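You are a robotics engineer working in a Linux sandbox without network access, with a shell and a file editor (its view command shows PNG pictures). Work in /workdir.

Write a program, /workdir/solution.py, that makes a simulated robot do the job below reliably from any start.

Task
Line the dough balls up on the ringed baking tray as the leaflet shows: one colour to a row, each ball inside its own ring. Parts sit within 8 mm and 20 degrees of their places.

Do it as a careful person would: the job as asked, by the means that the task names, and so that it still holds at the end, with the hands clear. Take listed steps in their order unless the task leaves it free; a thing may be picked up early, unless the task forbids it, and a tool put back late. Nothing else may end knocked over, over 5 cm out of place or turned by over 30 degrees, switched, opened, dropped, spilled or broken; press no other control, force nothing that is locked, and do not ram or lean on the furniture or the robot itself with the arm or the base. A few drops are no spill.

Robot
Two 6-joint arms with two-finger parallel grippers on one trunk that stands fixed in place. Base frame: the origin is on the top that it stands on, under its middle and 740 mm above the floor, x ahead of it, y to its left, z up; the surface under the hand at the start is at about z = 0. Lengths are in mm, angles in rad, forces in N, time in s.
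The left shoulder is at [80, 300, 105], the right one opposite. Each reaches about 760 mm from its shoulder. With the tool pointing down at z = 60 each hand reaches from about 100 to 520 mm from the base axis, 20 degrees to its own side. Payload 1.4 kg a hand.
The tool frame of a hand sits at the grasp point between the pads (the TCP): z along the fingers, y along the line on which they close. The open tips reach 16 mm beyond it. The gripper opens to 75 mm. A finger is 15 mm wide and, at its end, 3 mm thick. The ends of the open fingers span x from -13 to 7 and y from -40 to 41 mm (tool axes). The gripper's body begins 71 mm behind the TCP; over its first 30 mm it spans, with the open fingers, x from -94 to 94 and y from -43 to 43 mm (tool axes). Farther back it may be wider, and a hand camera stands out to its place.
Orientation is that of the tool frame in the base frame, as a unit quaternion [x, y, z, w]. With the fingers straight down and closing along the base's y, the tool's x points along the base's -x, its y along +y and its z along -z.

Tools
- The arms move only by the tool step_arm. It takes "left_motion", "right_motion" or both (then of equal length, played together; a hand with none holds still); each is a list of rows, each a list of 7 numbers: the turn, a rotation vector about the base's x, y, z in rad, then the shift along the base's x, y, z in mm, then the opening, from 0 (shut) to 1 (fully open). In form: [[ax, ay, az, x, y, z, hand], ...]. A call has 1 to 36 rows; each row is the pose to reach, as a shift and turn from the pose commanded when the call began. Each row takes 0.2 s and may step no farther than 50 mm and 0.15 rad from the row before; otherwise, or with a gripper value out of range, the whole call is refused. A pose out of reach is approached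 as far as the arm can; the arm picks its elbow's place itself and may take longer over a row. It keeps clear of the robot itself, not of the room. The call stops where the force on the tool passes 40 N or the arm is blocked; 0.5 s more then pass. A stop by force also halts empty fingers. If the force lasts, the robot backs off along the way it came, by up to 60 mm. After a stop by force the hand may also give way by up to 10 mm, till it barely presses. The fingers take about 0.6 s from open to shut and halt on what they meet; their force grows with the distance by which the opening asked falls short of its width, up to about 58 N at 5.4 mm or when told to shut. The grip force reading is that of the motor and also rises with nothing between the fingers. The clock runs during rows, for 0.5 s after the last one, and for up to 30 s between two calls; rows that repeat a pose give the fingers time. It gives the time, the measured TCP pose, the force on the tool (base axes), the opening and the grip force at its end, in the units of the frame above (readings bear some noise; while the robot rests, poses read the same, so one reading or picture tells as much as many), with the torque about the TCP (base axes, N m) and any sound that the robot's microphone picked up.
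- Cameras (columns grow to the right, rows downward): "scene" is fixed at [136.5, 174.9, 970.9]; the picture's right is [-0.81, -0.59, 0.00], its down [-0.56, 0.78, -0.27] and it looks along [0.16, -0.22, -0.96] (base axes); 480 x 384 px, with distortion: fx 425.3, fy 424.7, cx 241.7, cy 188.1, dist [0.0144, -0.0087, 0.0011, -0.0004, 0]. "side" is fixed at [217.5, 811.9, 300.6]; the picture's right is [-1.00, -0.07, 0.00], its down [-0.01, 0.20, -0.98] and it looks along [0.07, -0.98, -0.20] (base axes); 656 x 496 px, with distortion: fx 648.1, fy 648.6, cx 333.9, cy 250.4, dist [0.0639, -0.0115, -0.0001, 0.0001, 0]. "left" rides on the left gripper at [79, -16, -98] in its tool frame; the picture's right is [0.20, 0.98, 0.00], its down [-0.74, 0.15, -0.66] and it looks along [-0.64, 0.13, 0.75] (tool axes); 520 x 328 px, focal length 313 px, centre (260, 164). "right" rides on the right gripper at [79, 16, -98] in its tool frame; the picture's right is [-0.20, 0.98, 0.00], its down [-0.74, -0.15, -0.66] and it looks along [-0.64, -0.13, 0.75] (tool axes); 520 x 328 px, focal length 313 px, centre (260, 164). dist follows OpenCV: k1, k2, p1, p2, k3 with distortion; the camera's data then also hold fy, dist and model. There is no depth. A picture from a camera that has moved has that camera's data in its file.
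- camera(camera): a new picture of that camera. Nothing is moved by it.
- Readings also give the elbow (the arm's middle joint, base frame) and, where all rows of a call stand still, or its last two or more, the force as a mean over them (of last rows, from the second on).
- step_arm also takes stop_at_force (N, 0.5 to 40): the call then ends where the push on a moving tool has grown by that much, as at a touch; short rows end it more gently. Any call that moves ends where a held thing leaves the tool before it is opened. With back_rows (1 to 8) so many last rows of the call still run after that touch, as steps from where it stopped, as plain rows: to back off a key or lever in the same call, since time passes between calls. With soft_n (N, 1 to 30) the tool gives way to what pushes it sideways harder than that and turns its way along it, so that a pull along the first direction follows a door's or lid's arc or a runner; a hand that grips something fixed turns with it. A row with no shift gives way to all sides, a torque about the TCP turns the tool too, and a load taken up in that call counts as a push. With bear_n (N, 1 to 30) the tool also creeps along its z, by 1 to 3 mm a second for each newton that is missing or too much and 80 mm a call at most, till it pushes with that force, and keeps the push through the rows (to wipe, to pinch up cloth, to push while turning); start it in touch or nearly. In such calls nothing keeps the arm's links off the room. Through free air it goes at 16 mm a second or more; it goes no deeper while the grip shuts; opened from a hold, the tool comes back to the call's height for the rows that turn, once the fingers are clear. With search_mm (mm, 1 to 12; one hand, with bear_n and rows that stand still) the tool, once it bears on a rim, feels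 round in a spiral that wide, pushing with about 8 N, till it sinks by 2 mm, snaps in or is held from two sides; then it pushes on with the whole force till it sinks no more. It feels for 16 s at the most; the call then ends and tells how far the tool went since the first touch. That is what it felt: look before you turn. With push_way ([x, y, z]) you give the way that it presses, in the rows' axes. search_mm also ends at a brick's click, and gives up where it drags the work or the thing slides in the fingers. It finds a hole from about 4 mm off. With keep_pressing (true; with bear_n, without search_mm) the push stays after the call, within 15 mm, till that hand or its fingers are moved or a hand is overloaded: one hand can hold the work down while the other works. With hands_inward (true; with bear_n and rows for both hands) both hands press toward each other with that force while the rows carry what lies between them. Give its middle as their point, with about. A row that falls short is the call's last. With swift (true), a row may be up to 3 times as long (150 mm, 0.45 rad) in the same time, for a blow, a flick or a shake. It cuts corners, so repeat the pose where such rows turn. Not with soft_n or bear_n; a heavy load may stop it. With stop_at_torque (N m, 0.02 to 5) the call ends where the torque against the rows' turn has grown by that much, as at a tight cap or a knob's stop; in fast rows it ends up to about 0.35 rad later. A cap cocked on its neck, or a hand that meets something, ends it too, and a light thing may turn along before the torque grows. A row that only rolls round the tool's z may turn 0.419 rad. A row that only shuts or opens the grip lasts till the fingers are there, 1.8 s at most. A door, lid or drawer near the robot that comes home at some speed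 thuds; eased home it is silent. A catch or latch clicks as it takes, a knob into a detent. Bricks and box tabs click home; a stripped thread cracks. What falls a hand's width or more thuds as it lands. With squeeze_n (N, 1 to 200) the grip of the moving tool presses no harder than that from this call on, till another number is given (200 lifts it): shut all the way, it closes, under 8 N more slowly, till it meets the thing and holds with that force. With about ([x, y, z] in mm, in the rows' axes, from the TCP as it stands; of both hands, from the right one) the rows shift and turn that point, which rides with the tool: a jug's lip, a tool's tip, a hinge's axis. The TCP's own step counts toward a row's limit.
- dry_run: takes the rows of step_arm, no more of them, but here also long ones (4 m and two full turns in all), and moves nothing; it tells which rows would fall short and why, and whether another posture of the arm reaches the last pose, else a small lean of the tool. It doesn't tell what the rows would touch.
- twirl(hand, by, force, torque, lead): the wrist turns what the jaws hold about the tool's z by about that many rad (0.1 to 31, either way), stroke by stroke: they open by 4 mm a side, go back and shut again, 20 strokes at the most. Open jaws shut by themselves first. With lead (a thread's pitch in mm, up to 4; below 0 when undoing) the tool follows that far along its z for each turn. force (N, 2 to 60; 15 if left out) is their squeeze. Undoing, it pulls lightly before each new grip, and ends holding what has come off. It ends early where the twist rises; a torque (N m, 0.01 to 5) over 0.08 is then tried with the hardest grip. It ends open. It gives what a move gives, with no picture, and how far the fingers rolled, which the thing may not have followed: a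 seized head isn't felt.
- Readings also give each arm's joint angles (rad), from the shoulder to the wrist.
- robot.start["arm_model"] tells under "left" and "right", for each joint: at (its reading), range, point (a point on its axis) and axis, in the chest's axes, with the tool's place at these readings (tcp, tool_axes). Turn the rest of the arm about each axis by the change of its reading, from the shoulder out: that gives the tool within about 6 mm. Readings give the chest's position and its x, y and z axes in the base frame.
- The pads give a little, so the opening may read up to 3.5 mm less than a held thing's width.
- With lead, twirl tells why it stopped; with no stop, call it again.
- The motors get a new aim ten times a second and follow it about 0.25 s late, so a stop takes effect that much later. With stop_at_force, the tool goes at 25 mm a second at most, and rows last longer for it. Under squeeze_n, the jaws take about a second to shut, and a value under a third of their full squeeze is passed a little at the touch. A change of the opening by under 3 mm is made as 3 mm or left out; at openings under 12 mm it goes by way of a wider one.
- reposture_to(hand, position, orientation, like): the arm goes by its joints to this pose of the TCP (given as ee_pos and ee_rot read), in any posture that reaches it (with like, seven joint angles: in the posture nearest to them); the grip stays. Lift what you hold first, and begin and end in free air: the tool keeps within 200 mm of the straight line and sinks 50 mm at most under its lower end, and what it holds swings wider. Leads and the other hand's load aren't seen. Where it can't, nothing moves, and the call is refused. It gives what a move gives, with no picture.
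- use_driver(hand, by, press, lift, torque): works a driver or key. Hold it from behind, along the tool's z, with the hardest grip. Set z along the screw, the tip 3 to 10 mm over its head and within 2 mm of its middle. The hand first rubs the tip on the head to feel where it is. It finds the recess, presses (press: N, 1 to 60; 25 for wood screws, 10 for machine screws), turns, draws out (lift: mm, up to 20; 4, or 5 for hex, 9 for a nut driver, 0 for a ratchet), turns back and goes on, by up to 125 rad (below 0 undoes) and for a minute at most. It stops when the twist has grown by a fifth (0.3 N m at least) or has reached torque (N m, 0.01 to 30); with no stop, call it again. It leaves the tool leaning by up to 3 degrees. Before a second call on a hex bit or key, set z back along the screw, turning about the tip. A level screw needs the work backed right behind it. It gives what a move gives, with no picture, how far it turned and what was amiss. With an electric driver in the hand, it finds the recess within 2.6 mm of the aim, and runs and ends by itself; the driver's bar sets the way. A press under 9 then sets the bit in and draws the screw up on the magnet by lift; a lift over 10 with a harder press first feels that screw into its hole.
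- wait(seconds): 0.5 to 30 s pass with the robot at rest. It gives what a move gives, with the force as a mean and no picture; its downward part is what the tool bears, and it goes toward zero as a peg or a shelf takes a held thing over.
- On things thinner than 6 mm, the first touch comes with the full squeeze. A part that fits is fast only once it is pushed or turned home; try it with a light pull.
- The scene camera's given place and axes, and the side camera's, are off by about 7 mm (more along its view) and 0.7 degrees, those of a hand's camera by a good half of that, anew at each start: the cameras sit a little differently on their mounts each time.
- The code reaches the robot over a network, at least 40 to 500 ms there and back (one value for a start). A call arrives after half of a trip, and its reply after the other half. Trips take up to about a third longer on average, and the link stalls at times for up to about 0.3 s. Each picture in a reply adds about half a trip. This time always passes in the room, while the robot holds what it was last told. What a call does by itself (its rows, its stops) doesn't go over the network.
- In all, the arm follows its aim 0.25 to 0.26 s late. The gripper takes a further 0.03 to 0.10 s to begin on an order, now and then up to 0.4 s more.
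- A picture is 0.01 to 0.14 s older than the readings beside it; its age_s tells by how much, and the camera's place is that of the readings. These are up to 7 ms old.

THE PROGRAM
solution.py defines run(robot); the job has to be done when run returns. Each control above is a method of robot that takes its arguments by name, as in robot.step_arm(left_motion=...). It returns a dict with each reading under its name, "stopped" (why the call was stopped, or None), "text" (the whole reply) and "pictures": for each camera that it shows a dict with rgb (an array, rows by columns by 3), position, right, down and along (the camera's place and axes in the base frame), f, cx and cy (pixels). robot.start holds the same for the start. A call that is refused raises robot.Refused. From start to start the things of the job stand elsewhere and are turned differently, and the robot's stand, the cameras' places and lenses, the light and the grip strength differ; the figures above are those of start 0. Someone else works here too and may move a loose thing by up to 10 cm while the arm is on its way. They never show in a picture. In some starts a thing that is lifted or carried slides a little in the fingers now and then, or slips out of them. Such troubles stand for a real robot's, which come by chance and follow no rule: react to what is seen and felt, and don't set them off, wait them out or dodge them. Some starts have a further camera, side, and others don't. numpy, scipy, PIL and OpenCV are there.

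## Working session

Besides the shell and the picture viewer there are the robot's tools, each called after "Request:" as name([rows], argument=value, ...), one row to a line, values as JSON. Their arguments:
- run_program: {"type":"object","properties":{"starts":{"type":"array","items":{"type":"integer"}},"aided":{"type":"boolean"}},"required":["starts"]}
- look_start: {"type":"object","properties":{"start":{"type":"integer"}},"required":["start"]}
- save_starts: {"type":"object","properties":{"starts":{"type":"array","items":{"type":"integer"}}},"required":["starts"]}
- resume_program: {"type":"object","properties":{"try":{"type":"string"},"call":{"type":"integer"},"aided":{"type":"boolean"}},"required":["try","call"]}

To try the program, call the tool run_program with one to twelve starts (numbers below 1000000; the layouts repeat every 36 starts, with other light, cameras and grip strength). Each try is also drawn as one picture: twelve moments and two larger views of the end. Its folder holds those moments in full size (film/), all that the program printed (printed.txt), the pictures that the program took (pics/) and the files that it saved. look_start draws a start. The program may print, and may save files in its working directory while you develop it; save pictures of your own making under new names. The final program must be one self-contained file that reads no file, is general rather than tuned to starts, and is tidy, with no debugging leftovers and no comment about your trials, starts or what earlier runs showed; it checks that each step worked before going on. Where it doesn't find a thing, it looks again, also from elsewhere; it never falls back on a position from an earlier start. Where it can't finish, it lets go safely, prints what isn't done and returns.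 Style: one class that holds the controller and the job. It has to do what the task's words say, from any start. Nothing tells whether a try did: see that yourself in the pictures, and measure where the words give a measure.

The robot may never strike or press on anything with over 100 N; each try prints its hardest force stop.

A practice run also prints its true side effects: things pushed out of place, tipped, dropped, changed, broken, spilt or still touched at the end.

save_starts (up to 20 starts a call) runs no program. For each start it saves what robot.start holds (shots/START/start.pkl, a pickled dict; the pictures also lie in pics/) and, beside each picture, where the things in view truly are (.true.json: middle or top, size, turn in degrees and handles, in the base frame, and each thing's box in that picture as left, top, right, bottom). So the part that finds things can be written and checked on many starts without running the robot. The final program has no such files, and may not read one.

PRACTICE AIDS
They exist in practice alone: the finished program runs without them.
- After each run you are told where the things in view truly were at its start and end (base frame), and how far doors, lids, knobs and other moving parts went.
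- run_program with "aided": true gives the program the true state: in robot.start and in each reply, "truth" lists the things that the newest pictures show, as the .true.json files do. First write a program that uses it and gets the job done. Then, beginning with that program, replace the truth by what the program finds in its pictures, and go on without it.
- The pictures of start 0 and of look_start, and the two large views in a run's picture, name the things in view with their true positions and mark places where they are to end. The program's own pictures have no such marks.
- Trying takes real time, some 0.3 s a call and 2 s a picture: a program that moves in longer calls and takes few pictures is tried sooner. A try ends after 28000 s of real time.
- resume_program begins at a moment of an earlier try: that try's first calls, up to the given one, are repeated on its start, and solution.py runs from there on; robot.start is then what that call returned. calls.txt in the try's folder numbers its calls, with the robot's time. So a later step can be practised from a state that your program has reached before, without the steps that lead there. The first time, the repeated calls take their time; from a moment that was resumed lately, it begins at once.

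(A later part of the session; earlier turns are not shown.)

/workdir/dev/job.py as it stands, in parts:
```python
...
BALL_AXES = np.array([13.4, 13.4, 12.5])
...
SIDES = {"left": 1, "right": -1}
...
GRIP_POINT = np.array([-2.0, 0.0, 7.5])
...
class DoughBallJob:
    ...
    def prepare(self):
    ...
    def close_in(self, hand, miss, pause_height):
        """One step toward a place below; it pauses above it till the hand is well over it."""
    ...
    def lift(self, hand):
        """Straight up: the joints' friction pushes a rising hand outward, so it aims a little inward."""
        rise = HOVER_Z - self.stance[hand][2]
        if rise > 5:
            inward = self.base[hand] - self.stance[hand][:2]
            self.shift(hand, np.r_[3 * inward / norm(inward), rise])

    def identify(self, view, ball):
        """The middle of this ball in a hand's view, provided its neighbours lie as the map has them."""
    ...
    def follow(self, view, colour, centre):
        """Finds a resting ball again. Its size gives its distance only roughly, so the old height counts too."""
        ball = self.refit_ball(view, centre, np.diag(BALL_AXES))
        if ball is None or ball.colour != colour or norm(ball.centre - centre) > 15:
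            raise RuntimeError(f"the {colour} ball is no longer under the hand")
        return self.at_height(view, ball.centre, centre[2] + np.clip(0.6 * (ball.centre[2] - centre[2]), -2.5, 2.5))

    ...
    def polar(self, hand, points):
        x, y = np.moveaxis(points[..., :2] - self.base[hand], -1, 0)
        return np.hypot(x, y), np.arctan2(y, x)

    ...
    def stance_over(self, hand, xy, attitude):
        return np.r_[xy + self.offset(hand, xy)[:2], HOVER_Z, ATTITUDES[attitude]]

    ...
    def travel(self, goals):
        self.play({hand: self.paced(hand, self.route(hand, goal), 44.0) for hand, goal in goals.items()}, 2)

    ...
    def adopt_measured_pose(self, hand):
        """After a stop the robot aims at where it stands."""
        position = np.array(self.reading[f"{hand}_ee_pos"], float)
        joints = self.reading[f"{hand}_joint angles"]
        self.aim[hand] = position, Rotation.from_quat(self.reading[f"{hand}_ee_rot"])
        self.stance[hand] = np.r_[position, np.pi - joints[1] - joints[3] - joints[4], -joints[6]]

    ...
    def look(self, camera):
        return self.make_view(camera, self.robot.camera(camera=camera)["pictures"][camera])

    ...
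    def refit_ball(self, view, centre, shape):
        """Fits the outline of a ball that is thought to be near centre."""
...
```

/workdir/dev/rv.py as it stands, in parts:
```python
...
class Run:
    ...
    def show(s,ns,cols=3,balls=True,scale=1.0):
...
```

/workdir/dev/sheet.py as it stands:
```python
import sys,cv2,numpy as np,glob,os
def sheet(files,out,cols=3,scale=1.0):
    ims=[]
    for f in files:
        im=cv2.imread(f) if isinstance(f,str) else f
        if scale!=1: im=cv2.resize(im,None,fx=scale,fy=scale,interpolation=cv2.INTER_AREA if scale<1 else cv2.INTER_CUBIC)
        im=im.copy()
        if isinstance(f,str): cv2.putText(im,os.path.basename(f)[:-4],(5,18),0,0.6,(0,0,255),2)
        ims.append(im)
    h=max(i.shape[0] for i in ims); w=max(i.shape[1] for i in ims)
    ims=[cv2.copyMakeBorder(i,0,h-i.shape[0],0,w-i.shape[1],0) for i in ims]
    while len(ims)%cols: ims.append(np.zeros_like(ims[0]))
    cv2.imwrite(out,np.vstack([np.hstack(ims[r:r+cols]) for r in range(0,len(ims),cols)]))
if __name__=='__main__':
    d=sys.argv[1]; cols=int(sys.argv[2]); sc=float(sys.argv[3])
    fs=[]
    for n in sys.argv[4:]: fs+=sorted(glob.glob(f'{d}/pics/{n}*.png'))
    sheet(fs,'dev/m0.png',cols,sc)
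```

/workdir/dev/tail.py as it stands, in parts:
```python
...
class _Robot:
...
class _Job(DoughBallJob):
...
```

```bash
cd /workdir; cat runs/011_start8/trace.txt runs/011_start24/trace.txt | cut -c1-200; tail -12 runs/011_start0/trace.txt | cut -c1-200; echo; grep -n "width\|STOP\|END" runs/011_start15/trace.txt | cut -c1-150 | head -70
```

```text
   6.7 MOUNT left [2.8, -0.9, 2.4]
   6.7 MOUNT right [3.6, 4.1, -6.7]
   6.7 SURVEY 15 empty [0, 1, 2, 3, 4, 5, 6, 7, 8, 9, 10, 11, 12, 13, 14] ('tray', [233.0, 57.0], -12, 'off', [221.9, 220.7, 283.6, 163.1, 283.8, 159.0, 347.6, 222.5, 287.8, 357.9, 345.0, 346.9, 161.2
  16.0 REGISTER [19.3, 13.1, 0.0]
  16.0 MOVE right yellow [204.8, -224.3] r 163.4 [0.0, 15.0] -> [194.5, 127.5] r 448.1 [0.0, 105.0] ring 1 cost 2.6
  19.2    miss 12 [-0.6, 2.4, -47.9] at [222.3, -212.1, 68.8] aim-read [1.9, 1.0, 1.2]
  21.8    ball raw-prior [-0.6, -0.0, -0.2] 0.92 tool [-0.0, -0.9, 29.4]
  21.8    miss 14 [-2.0, -1.2, -21.9] at [222.7, -208.6, 42.8] aim-read [0.8, -0.1, -0.7]
  24.2    ball raw-prior [-1.7, -1.3, 1.5] 0.92 tool [-1.9, 0.0, 7.1]
  27.2 STOP 17 stopped in row 9 (right hand): the held thing left the tool; the commanded pose is now the measured one
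  27.2   width 16 22.0 N 3.4 z 20.9 F [1.1, -0.8, 0.6] fix [16.7, 13.9, -1.2]
  29.6   width 16 46.4 N 0.0 z 20.9 F [0.4, 0.3, 0.1] fix [16.7, 13.9, -1.2]
   6.6 MOUNT left [-5.7, 3.4, 6.4]
   6.6 MOUNT right [-1.1, 0.2, 4.4]
   6.6 SURVEY 15 empty [0, 1, 2, 3, 4, 5, 6, 7, 8, 9, 10, 11, 12, 13, 14] ('tray', [338.0, 187.0], -22, 'off', [253.1, 275.3, 313.4, 303.0, 179.7, 240.6, 195.6, 390.7, 364.4, 367.7, 334.5, 218.7, 375.
  15.8 REGISTER [-12.3, -5.2, 0.0]
  15.8 MOVE right brown [282.0, -92.0] r 304.2 [0.0, -33.0] -> [452.4, -217.1] r 401.1 [0.0, -15.0] ring None cost 7.7
  19.9    miss 12 [8.0, -5.2, -52.4] at [266.6, -97.4, 71.4] aim-read [3.1, 0.2, -1.4]
  22.4    ball raw-prior [2.4, -0.6, 0.6] 1.00 tool [-0.6, -1.9, 28.1]
  22.4    miss 14 [1.6, -1.7, -20.6] at [275.7, -101.5, 39.9] aim-read [2.1, -0.9, -2.3]
  24.6    ball raw-prior [0.4, 0.5, 0.4] 1.00 tool [-4.1, 0.3, 7.9]
  27.9 STOP 17 stopped in row 9 (right hand): the held thing left the tool; the commanded pose is now the measured one
  27.9   width 16 22.9 N 2.9 z 19.7 F [-1.6, 0.8, 2.1] fix [-4.3, -8.8, -3.7]
  30.1   width 16 45.8 N 0.1 z 20.1 F [1.3, 0.6, 2.2] fix [-4.3, -8.8, -3.7]
  44.9   width 28 46.4 N 0.0 z 27.3 F [-0.5, 0.0, 0.0] fix [-14.0, -3.0, 0.7]
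  47.0    ball raw-prior [3.2, -1.6, 0.9] 0.91 tool [0.0, -1.2, 44.3]
  47.0    ring [233.0, 120.0, 10.3] ypr [-1.0, -1.2, 0.4] own 0.72 found 5.9 vis 4.7 score 0.0
  47.0   END True dev [2.1, -0.9]
  47.0 MOVE right yellow [415.0, -167.9] r 378.8 [0.0, 15.0] -> [193.0, 141.6] r 461.2 [0.0, 88.0] ring 10 cost 4.7
  55.0    miss 36 [-1.9, 1.5, -48.1] at [400.9, -171.6, 70.3] aim-read [0.1, 0.4, -0.3]
  57.2    ball raw-prior [-0.7, 2.4, -0.8] 1.00 tool [-2.4, 2.8, 29.6]
  57.2    miss 38 [0.3, 2.7, -22.1] at [398.3, -170.5, 44.6] aim-read [0.9, 0.8, -2.7]
  59.5    ball raw-prior [-0.1, 1.5, 0.5] 0.98 tool [-1.5, 2.0, 7.1]
  63.2 STOP 41 stopped in row 10 (right hand): the held thing left the tool; the commanded pose is now the measured one
  63.2   width 40 23.9 N 2.8 z 20.6 F [0.4, 0.1, 0.2] fix [-14.8, 1.6, -0.6]
  65.7   width 40 45.9 N 0.2 z 20.7 F [-0.2, -0.5, 0.7] fix [-14.8, 1.6, -0.6]

10:  30.9 STOP 17 stopped in row 9 (left hand): the held thing left the tool; the commanded pose is now the measured one
11:  30.9   width 16 22.4 N 2.9 z 19.6 F [1.4, -0.4, 1.4] fix [17.7, 4.8, -2.4]
20:  45.9   width 24 46.2 N 0.0 z 21.2 F [0.4, 1.3, 0.2] fix [17.7, 4.8, -2.4]
23:  48.4   END True dev [0.1, -0.1]
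29:  64.1 STOP 36 stopped in row 10 (left hand): the held thing left the tool; the commanded pose is now the measured one
30:  64.1   width 35 23.8 N 2.1 z 19.7 F [-1.2, 0.6, 1.1] fix [16.8, 4.1, -2.1]
39:  79.3   width 43 45.6 N 0.1 z 20.4 F [-3.0, -2.5, -0.8] fix [16.8, 4.1, -2.1]
42:  81.9   END True dev [-0.7, -1.6]
48:  96.3   width 54 24.1 N 1.8 z 19.6 F [0.6, 0.7, 0.6] fix [17.4, 4.3, -1.9]
57: 111.6   width 62 45.9 N 0.2 z 20.7 F [-0.5, -1.5, 0.3] fix [17.4, 4.3, -1.9]
60: 114.2   END True dev [-1.0, -1.2]
66: 129.6 STOP 74 stopped in row 9 (left hand): the held thing left the tool; the commanded pose is now the measured one
67: 129.6   width 73 22.4 N 3.3 z 20.1 F [0.9, -0.4, -0.9] fix [17.8, 6.5, -1.2]
79: 146.8   width 83 46.2 N 0.2 z 20.4 F [3.8, 2.5, 3.3] fix [17.8, 6.5, -1.2]
82: 149.3   END True dev [0.6, 0.2]
88: 163.7 STOP 95 stopped in row 10 (left hand): the held thing left the tool; the commanded pose is now the measured one
89: 163.7   width 94 23.5 N 1.5 z 18.7 F [-1.6, 0.9, 1.4] fix [18.0, 5.5, -2.9]
98: 178.4   width 102 45.6 N 0.1 z 21.7 F [-0.4, -2.3, 0.9] fix [18.0, 5.5, -2.9]
101: 180.9   END True dev [-0.3, -1.3]
107: 195.7 STOP 114 stopped in row 9 (left hand): the held thing left the tool; the commanded pose is now the measured one
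108: 195.7   width 113 23.8 N 1.9 z 20.8 F [1.0, 0.9, -0.1] fix [17.4, 6.6, -1.4]
117: 210.5   width 121 45.9 N 0.0 z 21.2 F [-0.3, -0.7, 0.9] fix [17.4, 6.6, -1.4]
120: 213.1   END True dev [0.3, 0.8]
126: 228.0 STOP 133 stopped in row 9 (left hand): the held thing left the tool; the commanded pose is now the measured one
127: 228.0   width 132 23.5 N 2.2 z 19.6 F [1.6, 0.5, -1.0] fix [17.8, 5.9, -1.1]
136: 242.4   width 140 45.4 N 0.2 z 19.6 F [-1.5, -1.3, -0.5] fix [17.8, 5.9, -1.1]
139: 245.0   END True dev [0.6, -0.7]
145: 260.7   width 151 23.8 N 1.3 z 19.7 F [-1.0, 0.7, 1.9] fix [15.7, 4.7, -1.7]
146: 261.6 STOP 153 stopped in row 1 (left hand): the held thing left the tool; the commanded pose is now the measured one
152: 273.7   width 160 45.6 N 0.1 z 20.0 F [-1.4, 1.7, 0.6] fix [15.7, 4.7, -1.7]
154: 276.3   width 163 45.6 N 0.0 z 68.2 F [0.1, -0.9, -1.5] fix [15.7, 4.7, -1.7]
155: 276.3   END False dev [-18.7, -420.2]
162: 306.8   width 175 23.8 N 0.6 z 20.7 F [-1.2, 1.1, 0.0] fix [17.6, 4.7, -1.4]
171: 322.3   width 183 45.9 N 0.0 z 21.8 F [0.0, 0.4, 1.5] fix [17.6, 4.7, -1.4]
174: 324.9   END True dev [-0.2, -0.6]
180: 341.1 STOP 195 stopped in row 9 (left hand): the held thing left the tool; the commanded pose is now the measured one
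181: 341.1   width 194 23.5 N 0.2 z 20.4 F [1.3, -0.6, 0.4] fix [16.6, 6.2, -1.5]
182: 350.7   width 198 46.5 N 0.0 z 70.0 F [-3.3, -2.9, -0.8] fix [16.6, 6.2, -1.5]
183: 350.7   END False dev [-117.7, -397.9]
186: 369.8   width 207 46.5 N 0.1 z 71.3 F [0.5, 0.1, 0.9] fix [16.6, 6.2, -1.5]
187: 369.8   END False dev [82.0, -442.8]
194: 401.8 STOP 220 stopped in row 10 (left hand): the held thing left the tool; the commanded pose is now the measured one
195: 401.8   width 219 23.8 N 2.2 z 20.8 F [-0.6, 0.7, 0.0] fix [19.3, 7.2, -1.3]
204: 418.0   width 227 45.6 N 0.1 z 22.5 F [-0.2, -1.9, -0.4] fix [19.3, 7.2, -1.3]
207: 420.6   END True dev [0.0, -0.9]
218: 438.9 STOP 243 stopped in row 2 (left hand): the force on the tool passed its limit at 45 N (the readings are from after the stop); the commanded
219: 438.9   width 242 45.6 N 0.0 z 18.5 F [0.3, -0.8, 17.4] fix [13.1, 10.3, 0.8]
220: 441.5   END False dev [-117.9, -398.1]
228: 471.9 STOP 257 stopped in row 4 (left hand): the force on the tool passed its limit at 46 N (the readings are from after the stop); the commanded
229: 471.9   width 256 45.4 N 0.1 z 18.7 F [2.1, 3.7, 19.0] fix [13.1, 10.3, 0.8]
230: 474.5   END False dev [-117.9, -398.0]
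234: 502.5   width 269 45.6 N 0.0 z 28.1 F [-0.8, -0.8, 1.3] fix [13.1, 10.3, 0.8]
235: 505.5   END False dev [-117.9, -398.1]
238: 532.5   width 280 45.6 N 0.1 z 65.4 F [-0.5, 0.7, 1.9] fix [13.1, 10.3, 0.8]
239: 532.5   END False dev [-117.9, -398.1]
251: 570.1 STOP 298 stopped in row 3 (left hand): the force on the tool passed its limit at 43 N (the readings are from after the stop); the commanded
252: 570.1   width 297 45.4 N 0.0 z 18.7 F [2.4, 2.5, 17.2] fix [13.1, 10.3, 0.8]
253: 572.7   END False dev [-117.9, -398.1]
256: 593.5   width 307 45.6 N 0.0 z 66.1 F [0.4, -1.0, 0.9] fix [13.1, 10.3, 0.8]
257: 593.5   END False dev [-118.0, -398.3]
265: 624.1 STOP 320 stopped in row 3 (left hand): the force on the tool passed its limit at 46 N (the readings are from after the stop); the commanded
266: 624.1   width 319 45.4 N 0.0 z 18.7 F [1.6, 3.8, 17.7] fix [13.1, 10.3, 0.8]
267: 626.6   END False dev [-118.1, -398.3]
275: 657.3 STOP 334 stopped in row 3 (left hand): the force on the tool passed its limit at 49 N (the readings are from after the stop); the commanded
276: 657.3   width 333 45.6 N 0.1 z 19.6 F [-1.2, -1.5, 17.0] fix [13.1, 10.3, 0.8]
277: 659.9   END False dev [-118.1, -398.2]
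285: 692.4 STOP 349 stopped in row 3 (left hand): the force on the tool passed its limit at 44 N (the readings are from after the stop); the commanded
286: 692.4   width 348 45.6 N 0.0 z 18.5 F [3.0, 3.4, 19.7] fix [13.1, 10.3, 0.8]
287: 694.9   END False dev [-118.0, -398.2]
295: 729.8 STOP 365 stopped in row 4 (left hand): the force on the tool passed its limit at 42 N (the readings are from after the stop); the commanded
```

```bash
cd /workdir; sed -n 140,186p runs/011_start15/trace.txt | cut -c1-200; python3 - <<'E'
import sys; sys.path.insert(0,'dev')
from rv import *
R=Run('011_start15')
for n in (152,153,176,195,196,197):
    l=R.by[n]
    if l[1]=='step_arm':
        print(n,[round(r[6]*75,1) for r in l[2]['left_motion']][:12],l[3]['t'],l[3]['left_grip_width'],l[3]['left_grasp_force'],l[3]['left_ee_pos'],l[3]['left_contact_force'],l[3]['stopped'])
R.show([190,192,194,198,241,242],balls=False)
R=Run('011_start8')
for n,name,k,r in R.log:
    if name=='step_arm': print(n,r['right_joint angles'],r['right_ee_rot'])
print(R.start['arm_model']['right']['axis'],R.start['arm_model']['left']['axis'])
E
```

```text
 245.0 MOVE left green [206.9, 94.9] r 252.3 [0.0, 15.0] -> [225.5, 514.9] r 271.2 [0.0, 33.0] ring 7 cost 0.1
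 251.4    miss 147 [-1.4, 1.0, -48.5] at [222.4, 98.7, 69.5] aim-read [1.8, 1.3, 0.5]
 254.3    ball raw-prior [1.0, 0.0, -0.1] 1.00 tool [-3.1, -0.4, 30.1]
 254.3    miss 149 [0.0, -1.1, -22.6] at [221.9, 101.1, 43.2] aim-read [1.0, -0.1, -1.7]
 257.1    ball raw-prior [-0.7, 0.4, 0.8] 0.95 tool [-1.4, -0.6, 6.5]
 260.7   width 151 23.8 N 1.3 z 19.7 F [-1.0, 0.7, 1.9] fix [15.7, 4.7, -1.7]
 261.6 STOP 153 stopped in row 1 (left hand): the held thing left the tool; the commanded pose is now the measured one
 265.7    held [-1.4, -0.0, 6.5] -> [-1.4, 0.9, 6.0] raw [-1.0, 0.9, 5.5] 0.84
 265.7    miss 156 [-2.8, 0.3, -49.8] at [223.7, 98.7, 70.0] aim-read [-1.0, 0.9, 0.0]
 268.8    held [-1.4, 0.9, 6.0] -> [-1.4, 0.9, 5.9] raw [-1.7, 0.9, 6.2] 0.88
 268.8    miss 158 [1.5, -1.8, -12.3] at [219.4, 101.0, 32.4] aim-read [0.6, -1.1, -0.2]
 271.5    held [-1.4, 0.9, 5.9] -> [-1.4, 0.9, 6.0] raw [-1.3, 0.9, 5.8] 0.84
 273.7   width 160 45.6 N 0.1 z 20.0 F [-1.4, 1.7, 0.6] fix [15.7, 4.7, -1.7]
 276.3    ball raw-prior [-0.2, -0.2, 0.1] 1.00 tool [-2.7, 1.9, 54.4]
 276.3   width 163 45.6 N 0.0 z 68.2 F [0.1, -0.9, -1.5] fix [15.7, 4.7, -1.7]
 276.3   END False dev [-18.7, -420.2]
 285.7 SURVEY 15 empty [5, 7, 9, 10, 11, 12, 13, 14] ('tray', [225.0, 515.0], -13, 'off', [1.2, 0.8, 1.8, 1.2, 355.6, 0.1, 1.1, 297.3, 345.2, 356.3, 348.1, 173.7, 181.8, 238.6, 0.9])
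 285.7 MOVE left green [325.1, 90.1] r 338.1 [0.0, 15.0] -> [225.2, 515.0] r 271.1 [0.0, 33.0] ring 7 cost 0.1
 297.3    miss 171 [0.7, -1.9, -49.5] at [340.4, 96.1, 70.6] aim-read [2.0, -0.4, -0.6]
 300.1    ball raw-prior [-0.1, 0.2, -0.0] 1.00 tool [-0.0, 0.1, 28.5]
 300.1    miss 173 [-1.1, 1.6, -21.0] at [341.8, 92.6, 42.2] aim-read [1.3, 1.2, -1.7]
 303.0    ball raw-prior [0.6, 1.0, 0.3] 0.92 tool [-2.0, 0.9, 7.6]
 306.8   width 175 23.8 N 0.6 z 20.7 F [-1.2, 1.1, 0.0] fix [17.6, 4.7, -1.4]
 313.3    held [-2.0, 0.0, 7.6] -> [-2.0, 0.6, 6.8] raw [-1.4, 0.4, 6.1] 0.81
 313.3    ring [240.9, 525.0, 3.0] ypr [3.6, 0.3, 0.2] own 1.00 found 7.5 vis 6.0 score 5.1
 313.3    miss 179 [-4.3, -2.7, -46.2] at [243.5, 526.6, 68.8] aim-read [-0.4, -1.0, 1.2]
 316.8    held [-2.0, 0.6, 6.8] -> [-2.0, 0.4, 6.8] raw [-1.5, 0.3, 6.2] 0.83
 316.8    ring [240.5, 525.6, 2.8] ypr [3.7, 0.3, 0.2] own 0.60 found 6.8 vis 6.1 score 0.0
 316.8    miss 181 [0.9, 2.2, -14.3] at [238.3, 522.9, 36.8] aim-read [0.5, -0.0, -1.0]
 319.6    held [-2.0, 0.4, 6.8] -> [-2.0, 0.2, 7.1] raw [-0.5, -0.0, 5.2] 0.73
 319.6    ring [240.5, 525.9, 2.6] ypr [3.7, 0.3, 0.3] own 0.42 found 6.3 vis 3.9 score 0.0
 322.3   width 183 45.9 N 0.0 z 21.8 F [0.0, 0.4, 1.5] fix [17.6, 4.7, -1.4]
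 324.9    ball raw-prior [0.3, -1.1, 0.5] 0.88 tool [-3.6, 0.3, 54.1]
 324.9    ring [240.8, 525.4, 3.5] ypr [3.7, 0.3, 0.2] own 0.85 found 7.5 vis 5.8 score 0.0
 324.9   END True dev [-0.2, -0.6]
 324.9 MOVE left green [207.3, 94.9] r 252.6 [0.0, 50.0] -> [325.0, 492.7] r 327.7 [0.0, 33.0] ring 9 cost 0.3
 331.6    miss 190 [1.4, 0.1, -49.6] at [221.1, 100.4, 69.4] aim-read [2.1, -0.8, 0.6]
 334.4    ball raw-prior [0.1, 1.1, 1.4] 0.92 tool [0.6, -0.5, 27.2]
 334.4    miss 192 [0.3, 2.6, -19.7] at [222.4, 98.7, 40.8] aim-read [2.2, 1.0, -0.4]
 337.3    ball raw-prior [1.0, 0.6, 0.4] 0.95 tool [-3.9, 0.8, 7.4]
 341.1 STOP 195 stopped in row 9 (left hand): the held thing left the tool; the commanded pose is now the measured one
 341.1   width 194 23.5 N 0.2 z 20.4 F [1.3, -0.6, 0.4] fix [16.6, 6.2, -1.5]
 350.7   width 198 46.5 N 0.0 z 70.0 F [-3.3, -2.9, -0.8] fix [16.6, 6.2, -1.5]
 350.7   END False dev [-117.7, -397.9]
 357.4 SURVEY 15 empty [5, 9, 10, 11, 12, 13, 14] ('tray', [225.0, 515.0], -13, 'off', [0.7, 1.0, 1.6, 1.0, 0.2, 348.0, 1.1, 297.3, 356.3, 0.2, 173.7, 356.0, 181.8, 238.7, 0.9])
 357.4 MOVE left green [207.1, 94.5] r 252.7 [0.0, 50.0] -> [125.1, 537.3] r 246.1 [0.0, 50.0] ring 5 cost 0.4
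 369.8   width 207 46.5 N 0.1 z 71.3 F [0.5, 0.1, 0.9] fix [16.6, 6.2, -1.5]
152 [41.2, 37.7, 34.2, 30.7, 30.7, 27.2, 27.2, 23.7, 23.7] 260.7 23.8 1.3 [221.4, 99.3, 19.7] [-1.0, 0.7, 1.9] None
153 [23.7, 23.7, 23.7, 23.7, 23.7, 23.7, 23.7, 23.7] 261.6 23.8 1.5 [221.5, 99.3, 20.4] [-0.4, -0.7, -2.3] stopped in row 1 (left hand): the held thing left the tool; the commanded pose is now the measured one
176 [41.2, 37.7, 34.2, 30.7, 30.7, 27.2, 27.2, 23.7, 23.7] 306.8 23.8 0.6 [341.1, 95.4, 20.7] [-1.2, 1.1, 0.0] None
195 [41.2, 37.7, 34.2, 30.7, 30.7, 27.2, 27.2, 23.7, 23.7] 341.1 23.5 0.2 [223.6, 103.7, 20.4] [1.3, -0.6, 0.4] stopped in row 9 (left hand): the held thing left the tool; the commanded pose is now the measured one
196 [23.7, 23.7, 23.7, 23.7, 23.7, 23.7, 23.7, 23.7] 343.6 23.5 0.0 [221.2, 105.2, 67.8] [0.0, 0.3, -1.0] None
197 [23.7, 23.7, 23.7, 23.7, 23.7, 23.7, 23.7, 23.7, 23.7, 23.7, 23.7, 23.7] 348.2 23.5 0.1 [342.9, 504.6, 69.1] [-2.7, -1.3, -0.8] None
1 [-1.292, -0.159, 0.0, 1.665, 1.312, 1.574, -0.009] [0.591, 0.791, -0.098, 0.127]
2 [-2.351, 0.316, 0.0, 1.148, 1.321, 1.571, 0.003] [0.909, 0.377, -0.164, 0.069]
6 [-0.867, -0.175, 0.0, 1.679, 1.307, 1.571, 0.005] [0.418, 0.894, -0.069, 0.149]
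7 [0.122, -0.106, 0.0, 1.981, 1.272, 1.566, 0.002] [-0.06, 0.998, 0.003, -0.002]
11 [0.433, -0.138, 0.0, 2.18, 1.11, 1.566, 0.255] [-0.089, 0.996, 0.001, -0.005]
13 [0.447, -0.103, 0.0, 2.258, 0.993, 1.566, 0.257] [-0.095, 0.995, 0.001, -0.004]
15 [0.443, -0.084, 0.0, 2.332, 0.899, 1.566, 0.258] [-0.092, 0.996, 0.002, -0.004]
17 [0.445, -0.086, 0.0, 2.335, 0.895, 1.569, 0.258] [-0.093, 0.996, 0.001, -0.002]
18 [0.445, -0.086, 0.0, 2.335, 0.895, 1.567, 0.258] [-0.093, 0.996, 0.001, -0.003]
[[0.0, 0.0, 1.0], [-0.0042, 1.0, 0.0], [0.0, 0.0, 0.0], [-0.0042, 1.0, 0.0], [-0.0042, 1.0, 0.0], [-1.0, -0.0042, -0.0083], [0.0083, 0.0058, -1.0]] [[0.0, 0.0, -1.0], [0.0044, 1.0, 0.0], [0.0, 0.0, 0.0], [0.0044, 1.0, 0.0], [0.0044, 1.0, 0.0], [1.0, -0.0044, 0.0077], [-0.0076, 0.0084, 0.9999]]
```

View /workdir/dev/m0.png

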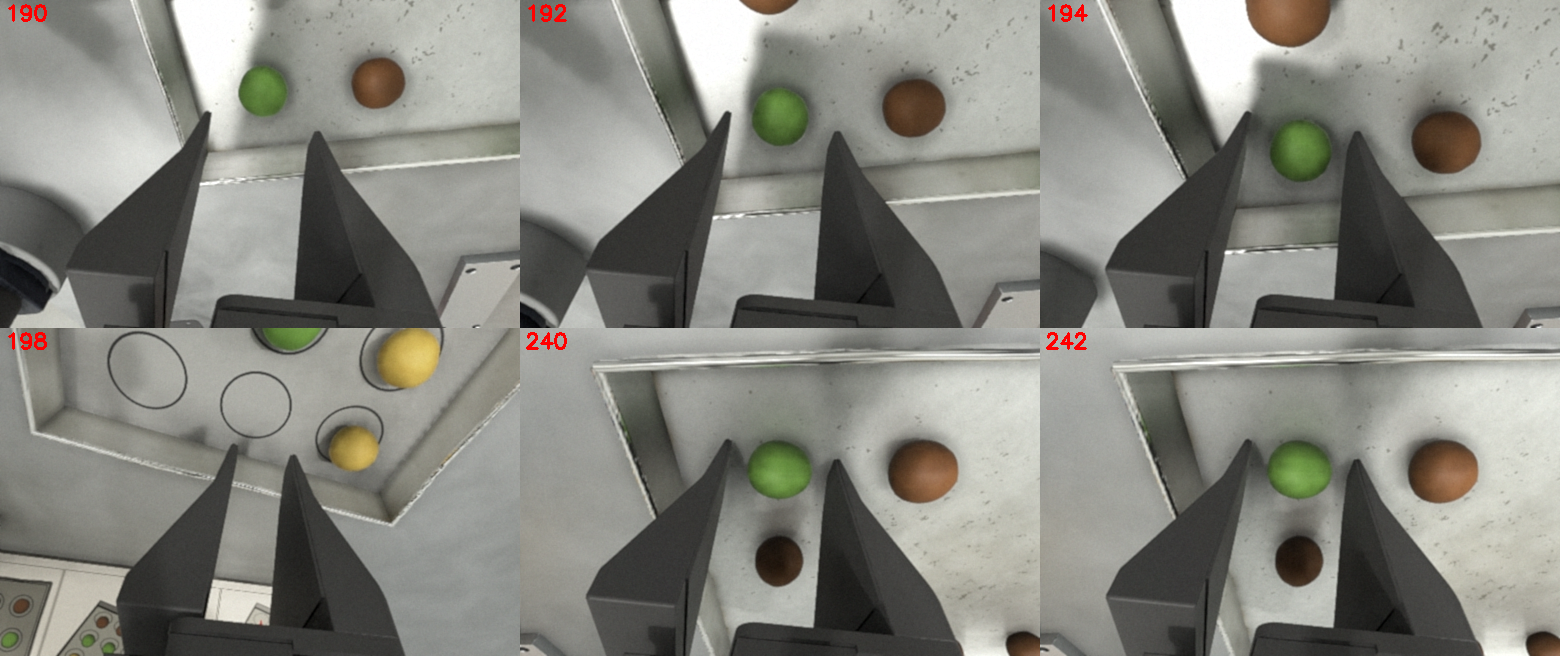

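```bash
cd /workdir; python3 - <<'E'
s=open('dev/job.py').read()
a="np.pi - joints[1] - joints[3] - joints[4], -joints[6]]"
assert a in s
s=s.replace(a,"np.pi - joints[1] - joints[3] - joints[4], -SIDES[hand] * joints[6]]")
open('dev/job.py','w').write(s)
E
cat > dev/tail2.py <<'E'

def run(robot):
    r=_Robot(robot); J=_Job(r); J.prepare()
    h=J.active
    def go(ws,**k):
        t0=r.t; J.reading=r.step_arm(**{h+'_motion':[[0.]*6+[w/75] for w in ws]},**k)
        if J.reading['stopped']: J.adopt_measured_pose(h)
        return '%.1f/%.1f%s'%(J.reading[h+'_grip_width'],J.reading[h+'_grasp_force'],'!' if J.reading['stopped'] else '')
    plans=[]
    for a in (25.6,25.0,24.4):
        plans+=[('one %.1f'%a,[[a]]),('two %.1f'%a,[[31],[a]]),('near %.1f'%a,[[a+3.3],[a]])]
    balls=sorted(J.balls,key=lambda b:abs(J.polar(h,b.xy)[0]-280))
    for ball,(name,plan) in zip(balls,plans):
        out=[]
        J.travel({h:J.stance_over(h,ball.xy,26)}); v=J.look(h); c=J.identify(v,ball)
        for _ in range(2):
            J.close_in(h,c-v.tcp-v.turn.apply(GRIP_POINT),20.); v=J.look(h); c=J.follow(v,ball.colour,c)
        r0=norm(J.last.centre-v.position)
        for rep in range(10):
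            out.append([go(ws) for ws in plan][-1]); go([40])
        v=J.look(h); b=J.refit_ball(v,c,np.diag(BALL_AXES))
        print(name,ball.colour[0],'%.0f %.2f'%(norm(b.centre-v.position)-r0,b.roundness),' '.join(out))
        J.lift(h)
E
cat dev/job.py dev/tail.py dev/tail2.py > solution.py
```

```text
(no output)
```

Request:
run_program(starts=[15,8], aided=true)

```text
start 15: the program ran to its end; ended at 459 s after 320 calls; force stops 0; side effects: plain broken; plain broken; plain broken; plain broken; picture: runs/012_start15/film.png
truly, at the start (base frame, mm): ringed baking tray middle [243.0, 524.0, 14.0], turned 168.0 degrees; chilled dough ball middle [232.0, 224.0, 16.0], turned -13.0 degrees; chilled dough ball middle [354.0, 276.0, 16.0], turned 84.0 degrees; chilled dough ball middle [286.0, 157.0, 16.0], turned 130.0 degrees; chilled dough ball middle [345.0, 155.0, 16.0], turned -137.0 degrees; chilled dough ball middle [287.0, 220.0, 16.0], turned -92.0 degrees; chilled dough ball middle [405.0, 90.0, 16.0], turned -3.0 degrees; chilled dough ball middle [350.0, 216.0, 16.0], turned -160.0 degrees; chilled dough ball middle [344.0, 94.0, 16.0], turned -110.0 degrees; chilled dough ball middle [289.0, 282.0, 16.0], turned -173.0 degrees; chilled dough ball middle [224.0, 99.0, 16.0], turned -111.0 degrees; chilled dough ball middle [229.0, 158.0, 16.0], turned -89.0 degrees; chilled dough ball middle [285.0, 94.0, 16.0], turned -69.0 degrees; chilled dough ball middle [408.0, 214.0, 16.0], turned -19.0 degrees; chilled dough ball middle [234.0, 285.0, 16.0], turned 175.0 degrees; chilled dough ball middle [410.0, 277.0, 16.0], turned -45.0 degrees
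truly, at the end (base frame, mm): ringed baking tray middle [243.0, 524.0, 14.0], turned 168.0 degrees; chilled dough ball middle [227.0, 220.0, 16.0], turned -14.0 degrees; chilled dough ball middle [350.0, 273.0, 16.0], turned 84.0 degrees; chilled dough ball middle [283.0, 152.0, 16.0], turned 130.0 degrees; chilled dough ball middle [340.0, 152.0, 16.0], turned -138.0 degrees; chilled dough ball middle [283.0, 217.0, 16.0], turned -92.0 degrees; chilled dough ball middle [399.0, 86.0, 16.0], turned -6.0 degrees; chilled dough ball middle [345.0, 212.0, 16.0], turned -161.0 degrees; chilled dough ball middle [338.0, 90.0, 16.0], turned -108.0 degrees; chilled dough ball middle [285.0, 278.0, 16.0], turned -174.0 degrees; chilled dough ball middle [223.0, 99.0, 16.0], turned -113.0 degrees; chilled dough ball middle [224.0, 155.0, 16.0], turned -89.0 degrees; chilled dough ball middle [279.0, 91.0, 16.0], turned -69.0 degrees; chilled dough ball middle [403.0, 210.0, 16.0], turned -19.0 degrees; chilled dough ball middle [229.0, 281.0, 16.0], turned 174.0 degrees; chilled dough ball middle [405.0, 273.0, 16.0], turned -46.0 degrees
one 25.6 y 3 0.64 23.8/1.6 25.8/0.8 26.6/0.0 25.2/0.1 25.2/0.1 25.2/0.1 25.2/0.0 25.2/0.1 25.2/0.0 25.2/0.1
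two 25.6 g -0 0.98 25.5/0.6! 25.8/0.8! 25.8/1.0 23.8/1.9! 24.1/2.1 24.1/1.9 25.2/1.1 25.5/0.7! 25.5/0.6! 25.8/1.1
near 25.6 b 10 0.62 23.5/2.1 25.8/1.0 25.8/0.2 25.8/0.1 25.8/0.1 25.8/0.0 25.8/0.0 25.8/0.0 25.8/0.1 25.8/0.1
one 25.0 y 19 0.62 24.9/0.8 25.2/1.3 23.2/2.5 23.5/2.2! 24.6/1.4 24.9/0.9! 25.2/0.9 24.9/4.5! 25.2/0.1 25.2/0.0
two 25.0 y 4 0.67 23.8/2.9! 24.9/1.2! 25.2/1.2 24.4/0.0 24.4/0.1 24.4/0.0 24.4/0.1 24.4/0.0 24.4/0.0 24.4/0.0
near 25.0 g -1 0.97 26.3/0.7 23.0/2.9 25.2/0.5 25.2/0.3 25.2/0.7 25.2/0.7 25.2/0.5 25.2/0.6 25.2/1.1 25.2/0.7
one 24.4 b -1 0.97 24.4/1.4! 24.4/1.0! 24.6/1.2 23.0/2.9! 24.4/1.7! 24.4/0.6 24.6/1.0 23.0/2.0! 24.4/1.2! 24.6/0.7
two 24.4 y 18 0.64 24.1/0.0! 24.1/0.0 24.1/0.0 24.1/0.1 24.1/0.1 24.1/0.0 24.1/0.1 24.1/0.1 24.1/0.0 24.1/0.1
near 24.4 g -1 0.98 24.1/1.4! 24.4/0.8! 24.6/1.1 22.7/2.6 23.0/2.6 24.4/0.6! 24.4/0.7 24.6/0.4 23.0/2.2! 24.4/1.6!

start 8: the program ran to its end; ended at 402 s after 320 calls; force stops 0; side effects: plain broken; plain broken; pandan broken; pandan broken; pandan broken; mocha broken; picture: runs/012_start8/film.png
truly, at the start (base frame, mm): ringed baking tray middle [250.0, 66.0, 14.0], turned -12.0 degrees; chilled dough ball middle [222.0, -213.0, 16.0], turned -20.0 degrees; chilled dough ball middle [349.0, -175.0, 16.0], turned 76.0 degrees; chilled dough ball middle [267.0, -286.0, 16.0], turned 123.0 degrees; chilled dough ball middle [325.0, -295.0, 16.0], turned -144.0 degrees; chilled dough ball middle [276.0, -223.0, 16.0], turned -99.0 degrees; chilled dough ball middle [376.0, -367.0, 16.0], turned -10.0 degrees; chilled dough ball middle [338.0, -235.0, 16.0], turned -168.0 degrees; chilled dough ball middle [317.0, -355.0, 16.0], turned -118.0 degrees; chilled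 dough ball middle [286.0, -162.0, 16.0], turned 180.0 degrees; chilled dough ball middle [198.0, -335.0, 16.0], turned -118.0 degrees; chilled dough ball middle [211.0, -278.0, 16.0], turned -96.0 degrees; chilled dough ball middle [258.0, -348.0, 16.0], turned -76.0 degrees; chilled dough ball middle [395.0, -244.0, 16.0], turned -26.0 degrees; chilled dough ball middle [231.0, -153.0, 16.0], turned 168.0 degrees; chilled dough ball middle [405.0, -182.0, 16.0], turned -52.0 degrees
truly, at the end (base frame, mm): ringed baking tray middle [250.0, 66.0, 14.0], turned -12.0 degrees; chilled dough ball middle [222.0, -213.0, 16.0], turned -20.0 degrees; chilled dough ball middle [351.0, -176.0, 16.0], turned 78.0 degrees; chilled dough ball middle [267.0, -286.0, 16.0], turned 123.0 degrees; chilled dough ball middle [325.0, -296.0, 16.0], turned -145.0 degrees; chilled dough ball middle [277.0, -224.0, 16.0], turned -99.0 degrees; chilled dough ball middle [376.0, -369.0, 16.0], turned -9.0 degrees; chilled dough ball middle [338.0, -236.0, 16.0], turned -167.0 degrees; chilled dough ball middle [316.0, -356.0, 16.0], turned -117.0 degrees; chilled dough ball middle [286.0, -165.0, 16.0], turned 178.0 degrees; chilled dough ball middle [198.0, -336.0, 16.0], turned -118.0 degrees; chilled dough ball middle [211.0, -278.0, 16.0], turned -96.0 degrees; chilled dough ball middle [258.0, -348.0, 16.0], turned -76.0 degrees; chilled dough ball middle [395.0, -244.0, 16.0], turned -26.0 degrees; chilled dough ball middle [231.0, -153.0, 16.0], turned 168.0 degrees; chilled dough ball middle [405.0, -182.0, 16.0], turned -53.0 degrees
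one 25.6 g 10 0.62 26.6/0.1 25.8/0.2 25.8/0.1 25.8/0.0 25.8/0.1 25.8/0.1 25.8/0.0 25.8/0.1 25.8/0.0 25.8/0.0
two 25.6 y -0 0.97 23.9/2.3 23.9/2.9 23.9/2.1 23.9/1.9 23.9/2.3! 25.5/1.0 25.5/0.9! 25.5/0.6! 25.8/1.2 27.0/0.1
near 25.6 g -0 0.97 25.5/1.2! 25.5/0.7 25.8/0.6 25.8/0.6 23.9/2.2 23.9/2.3 23.9/1.8 23.9/2.4 23.9/2.2 23.9/2.1
one 25.0 g 23 0.58 25.1/0.6! 25.1/0.4 23.2/2.4 23.2/2.3 23.2/2.2 23.2/2.7 26.2/0.1 25.1/0.0 25.1/0.1 25.1/0.1
two 25.0 y 13 0.72 25.1/1.7! 18.2/15.3! 24.7/0.0 24.7/0.0 24.7/0.1 24.7/0.0 24.7/0.0 24.7/0.0 24.7/0.1 24.7/0.0
near 25.0 g 7 0.75 25.1/0.5 25.1/0.6 25.1/0.1 26.2/0.1 26.2/0.0 25.1/0.1 25.1/0.0 25.1/0.0 25.1/0.1 25.1/0.0
one 24.4 b 19 0.62 24.3/2.1! 24.3/0.9! 24.7/0.8 22.8/2.3! 23.9/1.4! 24.3/0.8! 24.3/0.4 24.7/0.2! 24.7/0.0 24.7/0.2
two 24.4 b 1 0.80 22.8/2.2 24.3/0.7! 24.3/1.0! 24.3/0.7! 24.7/0.7 22.8/2.2 22.8/2.2 22.8/2.0 22.8/2.3! 23.9/0.7!
near 24.4 y 25 0.58 24.3/1.7! 24.7/1.7 23.2/3.3! 24.3/1.6! 23.9/0.0! 23.9/0.0 23.9/0.1 23.9/0.1 23.9/0.1 23.9/0.1
```

```bash
cd /workdir; head -40 runs/012_start8/calls.txt | cut -c1-160; python3 - <<'E'
import sys; sys.path.insert(0,'dev')
from rv import *
R=Run('012_start8'); t=0; line=''
for n,name,k,r in R.log:
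    if name=='camera':
        if line: print(line); line=''
    if name!='step_arm': continue
    m=k.get('right_motion')
    if m and len(m)==1:
        a=m[0][6]*75
        line+=('[%.2f] '%(r['t']-t) if a>27 else '%.1f/%.1f%s(%.2f) '%(r['right_grip_width'],r['right_grasp_force'],'!' if r['stopped'] else '',r['t']-t)) 
    t=r['t']
E
```

```text
1 3.3 s step_arm
2 6.7 s step_arm
3 7.0 s camera
4 7.3 s camera
5 7.8 s camera
6 12.4 s step_arm
7 16.0 s step_arm
8 16.3 s camera
9 18.6 s step_arm
10 18.9 s camera
11 21.0 s step_arm
12 21.3 s camera
13 23.4 s step_arm
14 23.6 s camera
15 25.6 s step_arm
16 26.6 s step_arm
17 27.8 s step_arm
18 29.0 s step_arm
19 30.8 s step_arm
20 31.9 s step_arm
21 33.1 s step_arm
22 34.3 s step_arm
23 35.5 s step_arm
24 36.6 s step_arm
25 37.8 s step_arm
26 39.0 s step_arm
27 40.2 s step_arm
28 41.4 s step_arm
29 42.5 s step_arm
30 43.7 s step_arm
31 44.9 s step_arm
32 46.0 s step_arm
33 47.2 s step_arm
34 48.4 s step_arm
35 48.6 s camera
36 51.1 s step_arm
37 53.1 s step_arm
38 53.3 s camera
39 55.5 s step_arm
40 55.8 s cameraTraceback (most recent call last):
  File "<stdin>", line 3, in <module>
  File "/workdir/dev/rv.py", line 7, in __init__
    s.d=d=glob.glob(f'/workdir/runs/{d}*')[0]; s.start,s.log=pickle.load(open(d+'/log.pkl','rb'))
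                                                                         ~~~~^^^^^^^^^^^^^^^^^^^
FileNotFoundError: [Errno 2] No such file or directory: '/workdir/runs/012_start8/log.pkl'
```

```bash
cd /workdir; python3 - <<'E'
import re
for d in ('012_start8','012_start15'):
    L=[(int(a),float(b),c) for a,b,c in (re.match(r'(\d+) ([\d.]+) s (\w+)',l).groups() for l in open(f'runs/{d}/calls.txt'))]
    P=[l.split() for l in open(f'runs/{d}/printed.txt')]
    groups=[];g=[]
    for i,(n,t,c) in enumerate(L):
        if c=='step_arm': g.append(t-L[i-1][1] if i else t)
        else:
            if len(g)>=20: groups.append(g)
            g=[]
    for g,p in zip(groups,P):
        k=len(g)//10; print(p[:5]); print('   ',' | '.join(' '.join('%.1f'%x for x in g[i*k:i*k+k])+' '+p[5+i] for i in range(10)))
E
```

```text
['one', '25.6', 'g', '10', '0.62']
    2.0 1.0 26.6/0.1 | 1.2 1.2 25.8/0.2 | 1.8 1.1 25.8/0.1 | 1.2 1.2 25.8/0.0 | 1.2 1.1 25.8/0.1 | 1.2 1.2 25.8/0.1 | 1.2 1.2 25.8/0.0 | 1.1 1.2 25.8/0.1 | 1.2 1.1 25.8/0.0 | 1.2 1.2 25.8/0.0
['two', '25.6', 'y', '-0', '0.97']
    1.3 1.0 1.1 23.9/2.3 | 1.2 1.4 1.1 23.9/2.9 | 1.4 1.0 1.1 23.9/2.1 | 1.2 1.4 1.2 23.9/1.9 | 1.2 1.1 1.2 23.9/2.3! | 0.9 1.2 1.2 25.5/1.0 | 1.0 1.2 1.2 25.5/0.9! | 1.1 1.3 1.1 25.5/0.6! | 1.2 1.0 1.2 25.8/1.2 | 1.1 2.0 1.1 27.0/0.1
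['near', '25.6', 'g', '-0', '0.97']
    1.3 1.5 1.2 25.5/1.2! | 1.1 1.5 1.2 25.5/0.7 | 1.2 1.5 1.6 25.8/0.6 | 1.3 0.9 1.6 25.8/0.6 | 1.2 1.5 1.2 23.9/2.2 | 1.1 1.6 1.1 23.9/2.3 | 1.2 1.0 1.1 23.9/1.8 | 1.2 1.5 1.2 23.9/2.4 | 1.1 1.5 1.2 23.9/2.2 | 1.2 1.0 1.1 23.9/2.1
['one', '25.0', 'g', '23', '0.58']
    1.5 1.1 25.1/0.6! | 1.2 1.4 25.1/0.4 | 1.1 1.2 23.2/2.4 | 1.4 1.2 23.2/2.3 | 1.4 1.1 23.2/2.2 | 1.4 1.2 23.2/2.7 | 1.9 1.2 26.2/0.1 | 1.7 1.3 25.1/0.0 | 1.2 1.2 25.1/0.1 | 1.1 1.2 25.1/0.1
['two', '25.0', 'y', '13', '0.72']
    1.4 1.4 1.2 25.1/1.7! | 1.2 1.3 1.0 18.2/15.3! | 1.1 1.0 1.2 24.7/0.0 | 1.0 1.2 1.1 24.7/0.0 | 1.4 1.1 1.3 24.7/0.1 | 1.1 1.2 1.2 24.7/0.0 | 1.2 1.1 1.2 24.7/0.0 | 1.2 1.1 1.2 24.7/0.0 | 1.2 1.1 1.2 24.7/0.1 | 1.2 1.2 1.2 24.7/0.0
['near', '25.0', 'g', '7', '0.75']
    1.4 1.5 1.1 25.1/0.5 | 1.2 1.0 1.2 25.1/0.6 | 1.1 1.5 1.3 25.1/0.1 | 1.1 1.5 1.0 26.2/0.1 | 1.1 1.5 1.0 26.2/0.0 | 1.2 1.4 1.2 25.1/0.1 | 1.2 1.5 1.1 25.1/0.0 | 1.0 1.7 1.1 25.1/0.0 | 1.0 1.5 1.1 25.1/0.1 | 1.3 1.4 1.2 25.1/0.0
['one', '24.4', 'b', '19', '0.62']
    1.5 1.2 24.3/2.1! | 1.4 1.1 24.3/0.9! | 1.2 1.0 24.7/0.8 | 1.1 1.2 22.8/2.3! | 1.3 1.2 23.9/1.4! | 1.3 1.2 24.3/0.8! | 1.2 1.1 24.3/0.4 | 1.3 1.0 24.7/0.2! | 1.2 1.1 24.7/0.0 | 1.2 1.2 24.7/0.2
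['two', '24.4', 'b', '1', '0.80']
    1.3 1.4 1.1 22.8/2.2 | 1.2 1.7 1.4 24.3/0.7! | 1.1 1.3 1.2 24.3/1.0! | 1.2 1.4 1.2 24.3/0.7! | 1.1 1.2 1.2 24.7/0.7 | 1.2 1.3 1.2 22.8/2.2 | 1.2 1.1 1.2 22.8/2.2 | 1.2 1.4 1.2 22.8/2.0 | 1.2 1.1 1.2 22.8/2.3! | 1.1 1.3 1.2 23.9/0.7!
['near', '24.4', 'y', '25', '0.58']
    1.3 1.4 1.2 24.3/1.7! | 1.2 1.4 1.2 24.7/1.7 | 1.0 1.3 1.2 23.2/3.3! | 1.1 1.4 1.2 24.3/1.6! | 1.2 1.3 1.0 23.9/0.0! | 1.2 1.5 1.1 23.9/0.0 | 1.0 1.5 1.2 23.9/0.1 | 1.1 1.5 1.2 23.9/0.1 | 1.2 1.0 1.2 23.9/0.1 | 0.9 1.0 1.2 23.9/0.1
['one', '25.6', 'y', '3', '0.64']
    1.5 1.2 23.8/1.6 | 1.4 1.4 25.8/0.8 | 2.0 1.4 26.6/0.0 | 2.1 1.4 25.2/0.1 | 1.4 1.3 25.2/0.1 | 1.4 1.3 25.2/0.1 | 1.4 1.4 25.2/0.0 | 1.4 1.3 25.2/0.1 | 1.4 1.3 25.2/0.0 | 1.4 1.4 25.2/0.1
['two', '25.6', 'g', '-0', '0.98']
    1.6 1.5 1.4 25.5/0.6! | 1.3 1.7 1.4 25.8/0.8! | 1.4 1.4 1.3 25.8/1.0 | 1.4 1.3 1.3 23.8/1.9! | 1.4 1.3 1.4 24.1/2.1 | 1.2 1.2 1.3 24.1/1.9 | 1.2 1.2 1.3 25.2/1.1 | 1.4 1.4 1.4 25.5/0.7! | 1.4 1.6 1.3 25.5/0.6! | 1.4 1.2 1.3 25.8/1.1
['near', '25.6', 'b', '10', '0.62']
    1.6 1.2 1.2 23.5/2.1 | 1.3 1.7 1.3 25.8/1.0 | 1.4 1.7 1.3 25.8/0.2 | 1.4 1.1 1.3 25.8/0.1 | 1.4 1.7 1.1 25.8/0.1 | 1.4 1.6 1.4 25.8/0.0 | 1.4 1.6 1.4 25.8/0.0 | 1.4 1.7 1.3 25.8/0.0 | 1.4 1.7 1.4 25.8/0.1 | 1.1 1.6 1.4 25.8/0.1
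['one', '25.0', 'y', '19', '0.62']
    1.6 1.3 24.9/0.8 | 1.4 1.4 25.2/1.3 | 1.3 1.4 23.2/2.5 | 1.4 1.4 23.5/2.2! | 1.3 1.4 24.6/1.4 | 1.4 1.6 24.9/0.9! | 1.3 1.4 25.2/0.9 | 1.5 1.4 24.9/4.5! | 1.4 1.3 25.2/0.1 | 1.3 1.4 25.2/0.0
['two', '25.0', 'y', '4', '0.67']
    1.6 1.9 1.3 23.8/2.9! | 1.2 1.4 1.4 24.9/1.2! | 1.3 1.4 1.4 25.2/1.2 | 1.4 2.1 1.4 24.4/0.0 | 1.1 1.2 1.3 24.4/0.1 | 1.4 1.4 1.4 24.4/0.0 | 1.4 1.2 1.3 24.4/0.1 | 1.2 1.4 1.3 24.4/0.0 | 1.6 1.2 1.3 24.4/0.0 | 1.2 1.3 1.4 24.4/0.0
['near', '25.0', 'g', '-1', '0.97']
    1.6 1.6 1.4 26.3/0.7 | 1.3 1.2 1.3 23.0/2.9 | 1.2 1.2 1.4 25.2/0.5 | 1.4 1.7 1.3 25.2/0.3 | 1.2 1.2 1.3 25.2/0.7 | 1.4 1.7 1.3 25.2/0.7 | 1.4 1.7 1.4 25.2/0.5 | 1.3 1.7 1.4 25.2/0.6 | 1.3 1.2 1.4 25.2/1.1 | 1.3 1.2 1.4 25.2/0.7
['one', '24.4', 'b', '-1', '0.97']
    1.8 1.3 24.4/1.4! | 1.6 1.3 24.4/1.0! | 1.6 1.4 24.6/1.2 | 1.4 1.4 23.0/2.9! | 1.4 1.4 24.4/1.7! | 1.7 1.4 24.4/0.6 | 1.3 1.4 24.6/1.0 | 1.4 1.3 23.0/2.0! | 1.5 1.4 24.4/1.2! | 1.3 1.3 24.6/0.7
['two', '24.4', 'y', '18', '0.64']
    1.6 1.4 1.4 24.1/0.0! | 1.3 1.2 1.3 24.1/0.0 | 1.4 1.3 1.6 24.1/0.0 | 1.4 1.4 1.3 24.1/0.1 | 1.2 1.3 1.4 24.1/0.1 | 1.6 1.3 1.4 24.1/0.0 | 1.3 1.2 1.3 24.1/0.1 | 1.4 1.4 1.4 24.1/0.1 | 1.4 1.1 1.4 24.1/0.0 | 1.3 1.5 1.3 24.1/0.1
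['near', '24.4', 'g', '-1', '0.98']
    1.5 1.9 1.4 24.1/1.4! | 1.4 1.4 1.4 24.4/0.8! | 1.4 1.1 1.4 24.6/1.1 | 1.4 1.1 1.4 22.7/2.6 | 1.3 1.2 1.4 23.0/2.6 | 1.3 1.4 1.4 24.4/0.6! | 1.3 1.2 1.4 24.4/0.7 | 1.1 1.7 1.4 24.6/0.4 | 1.3 1.3 1.4 23.0/2.2! | 1.4 1.4 1.4 24.4/1.6!
```

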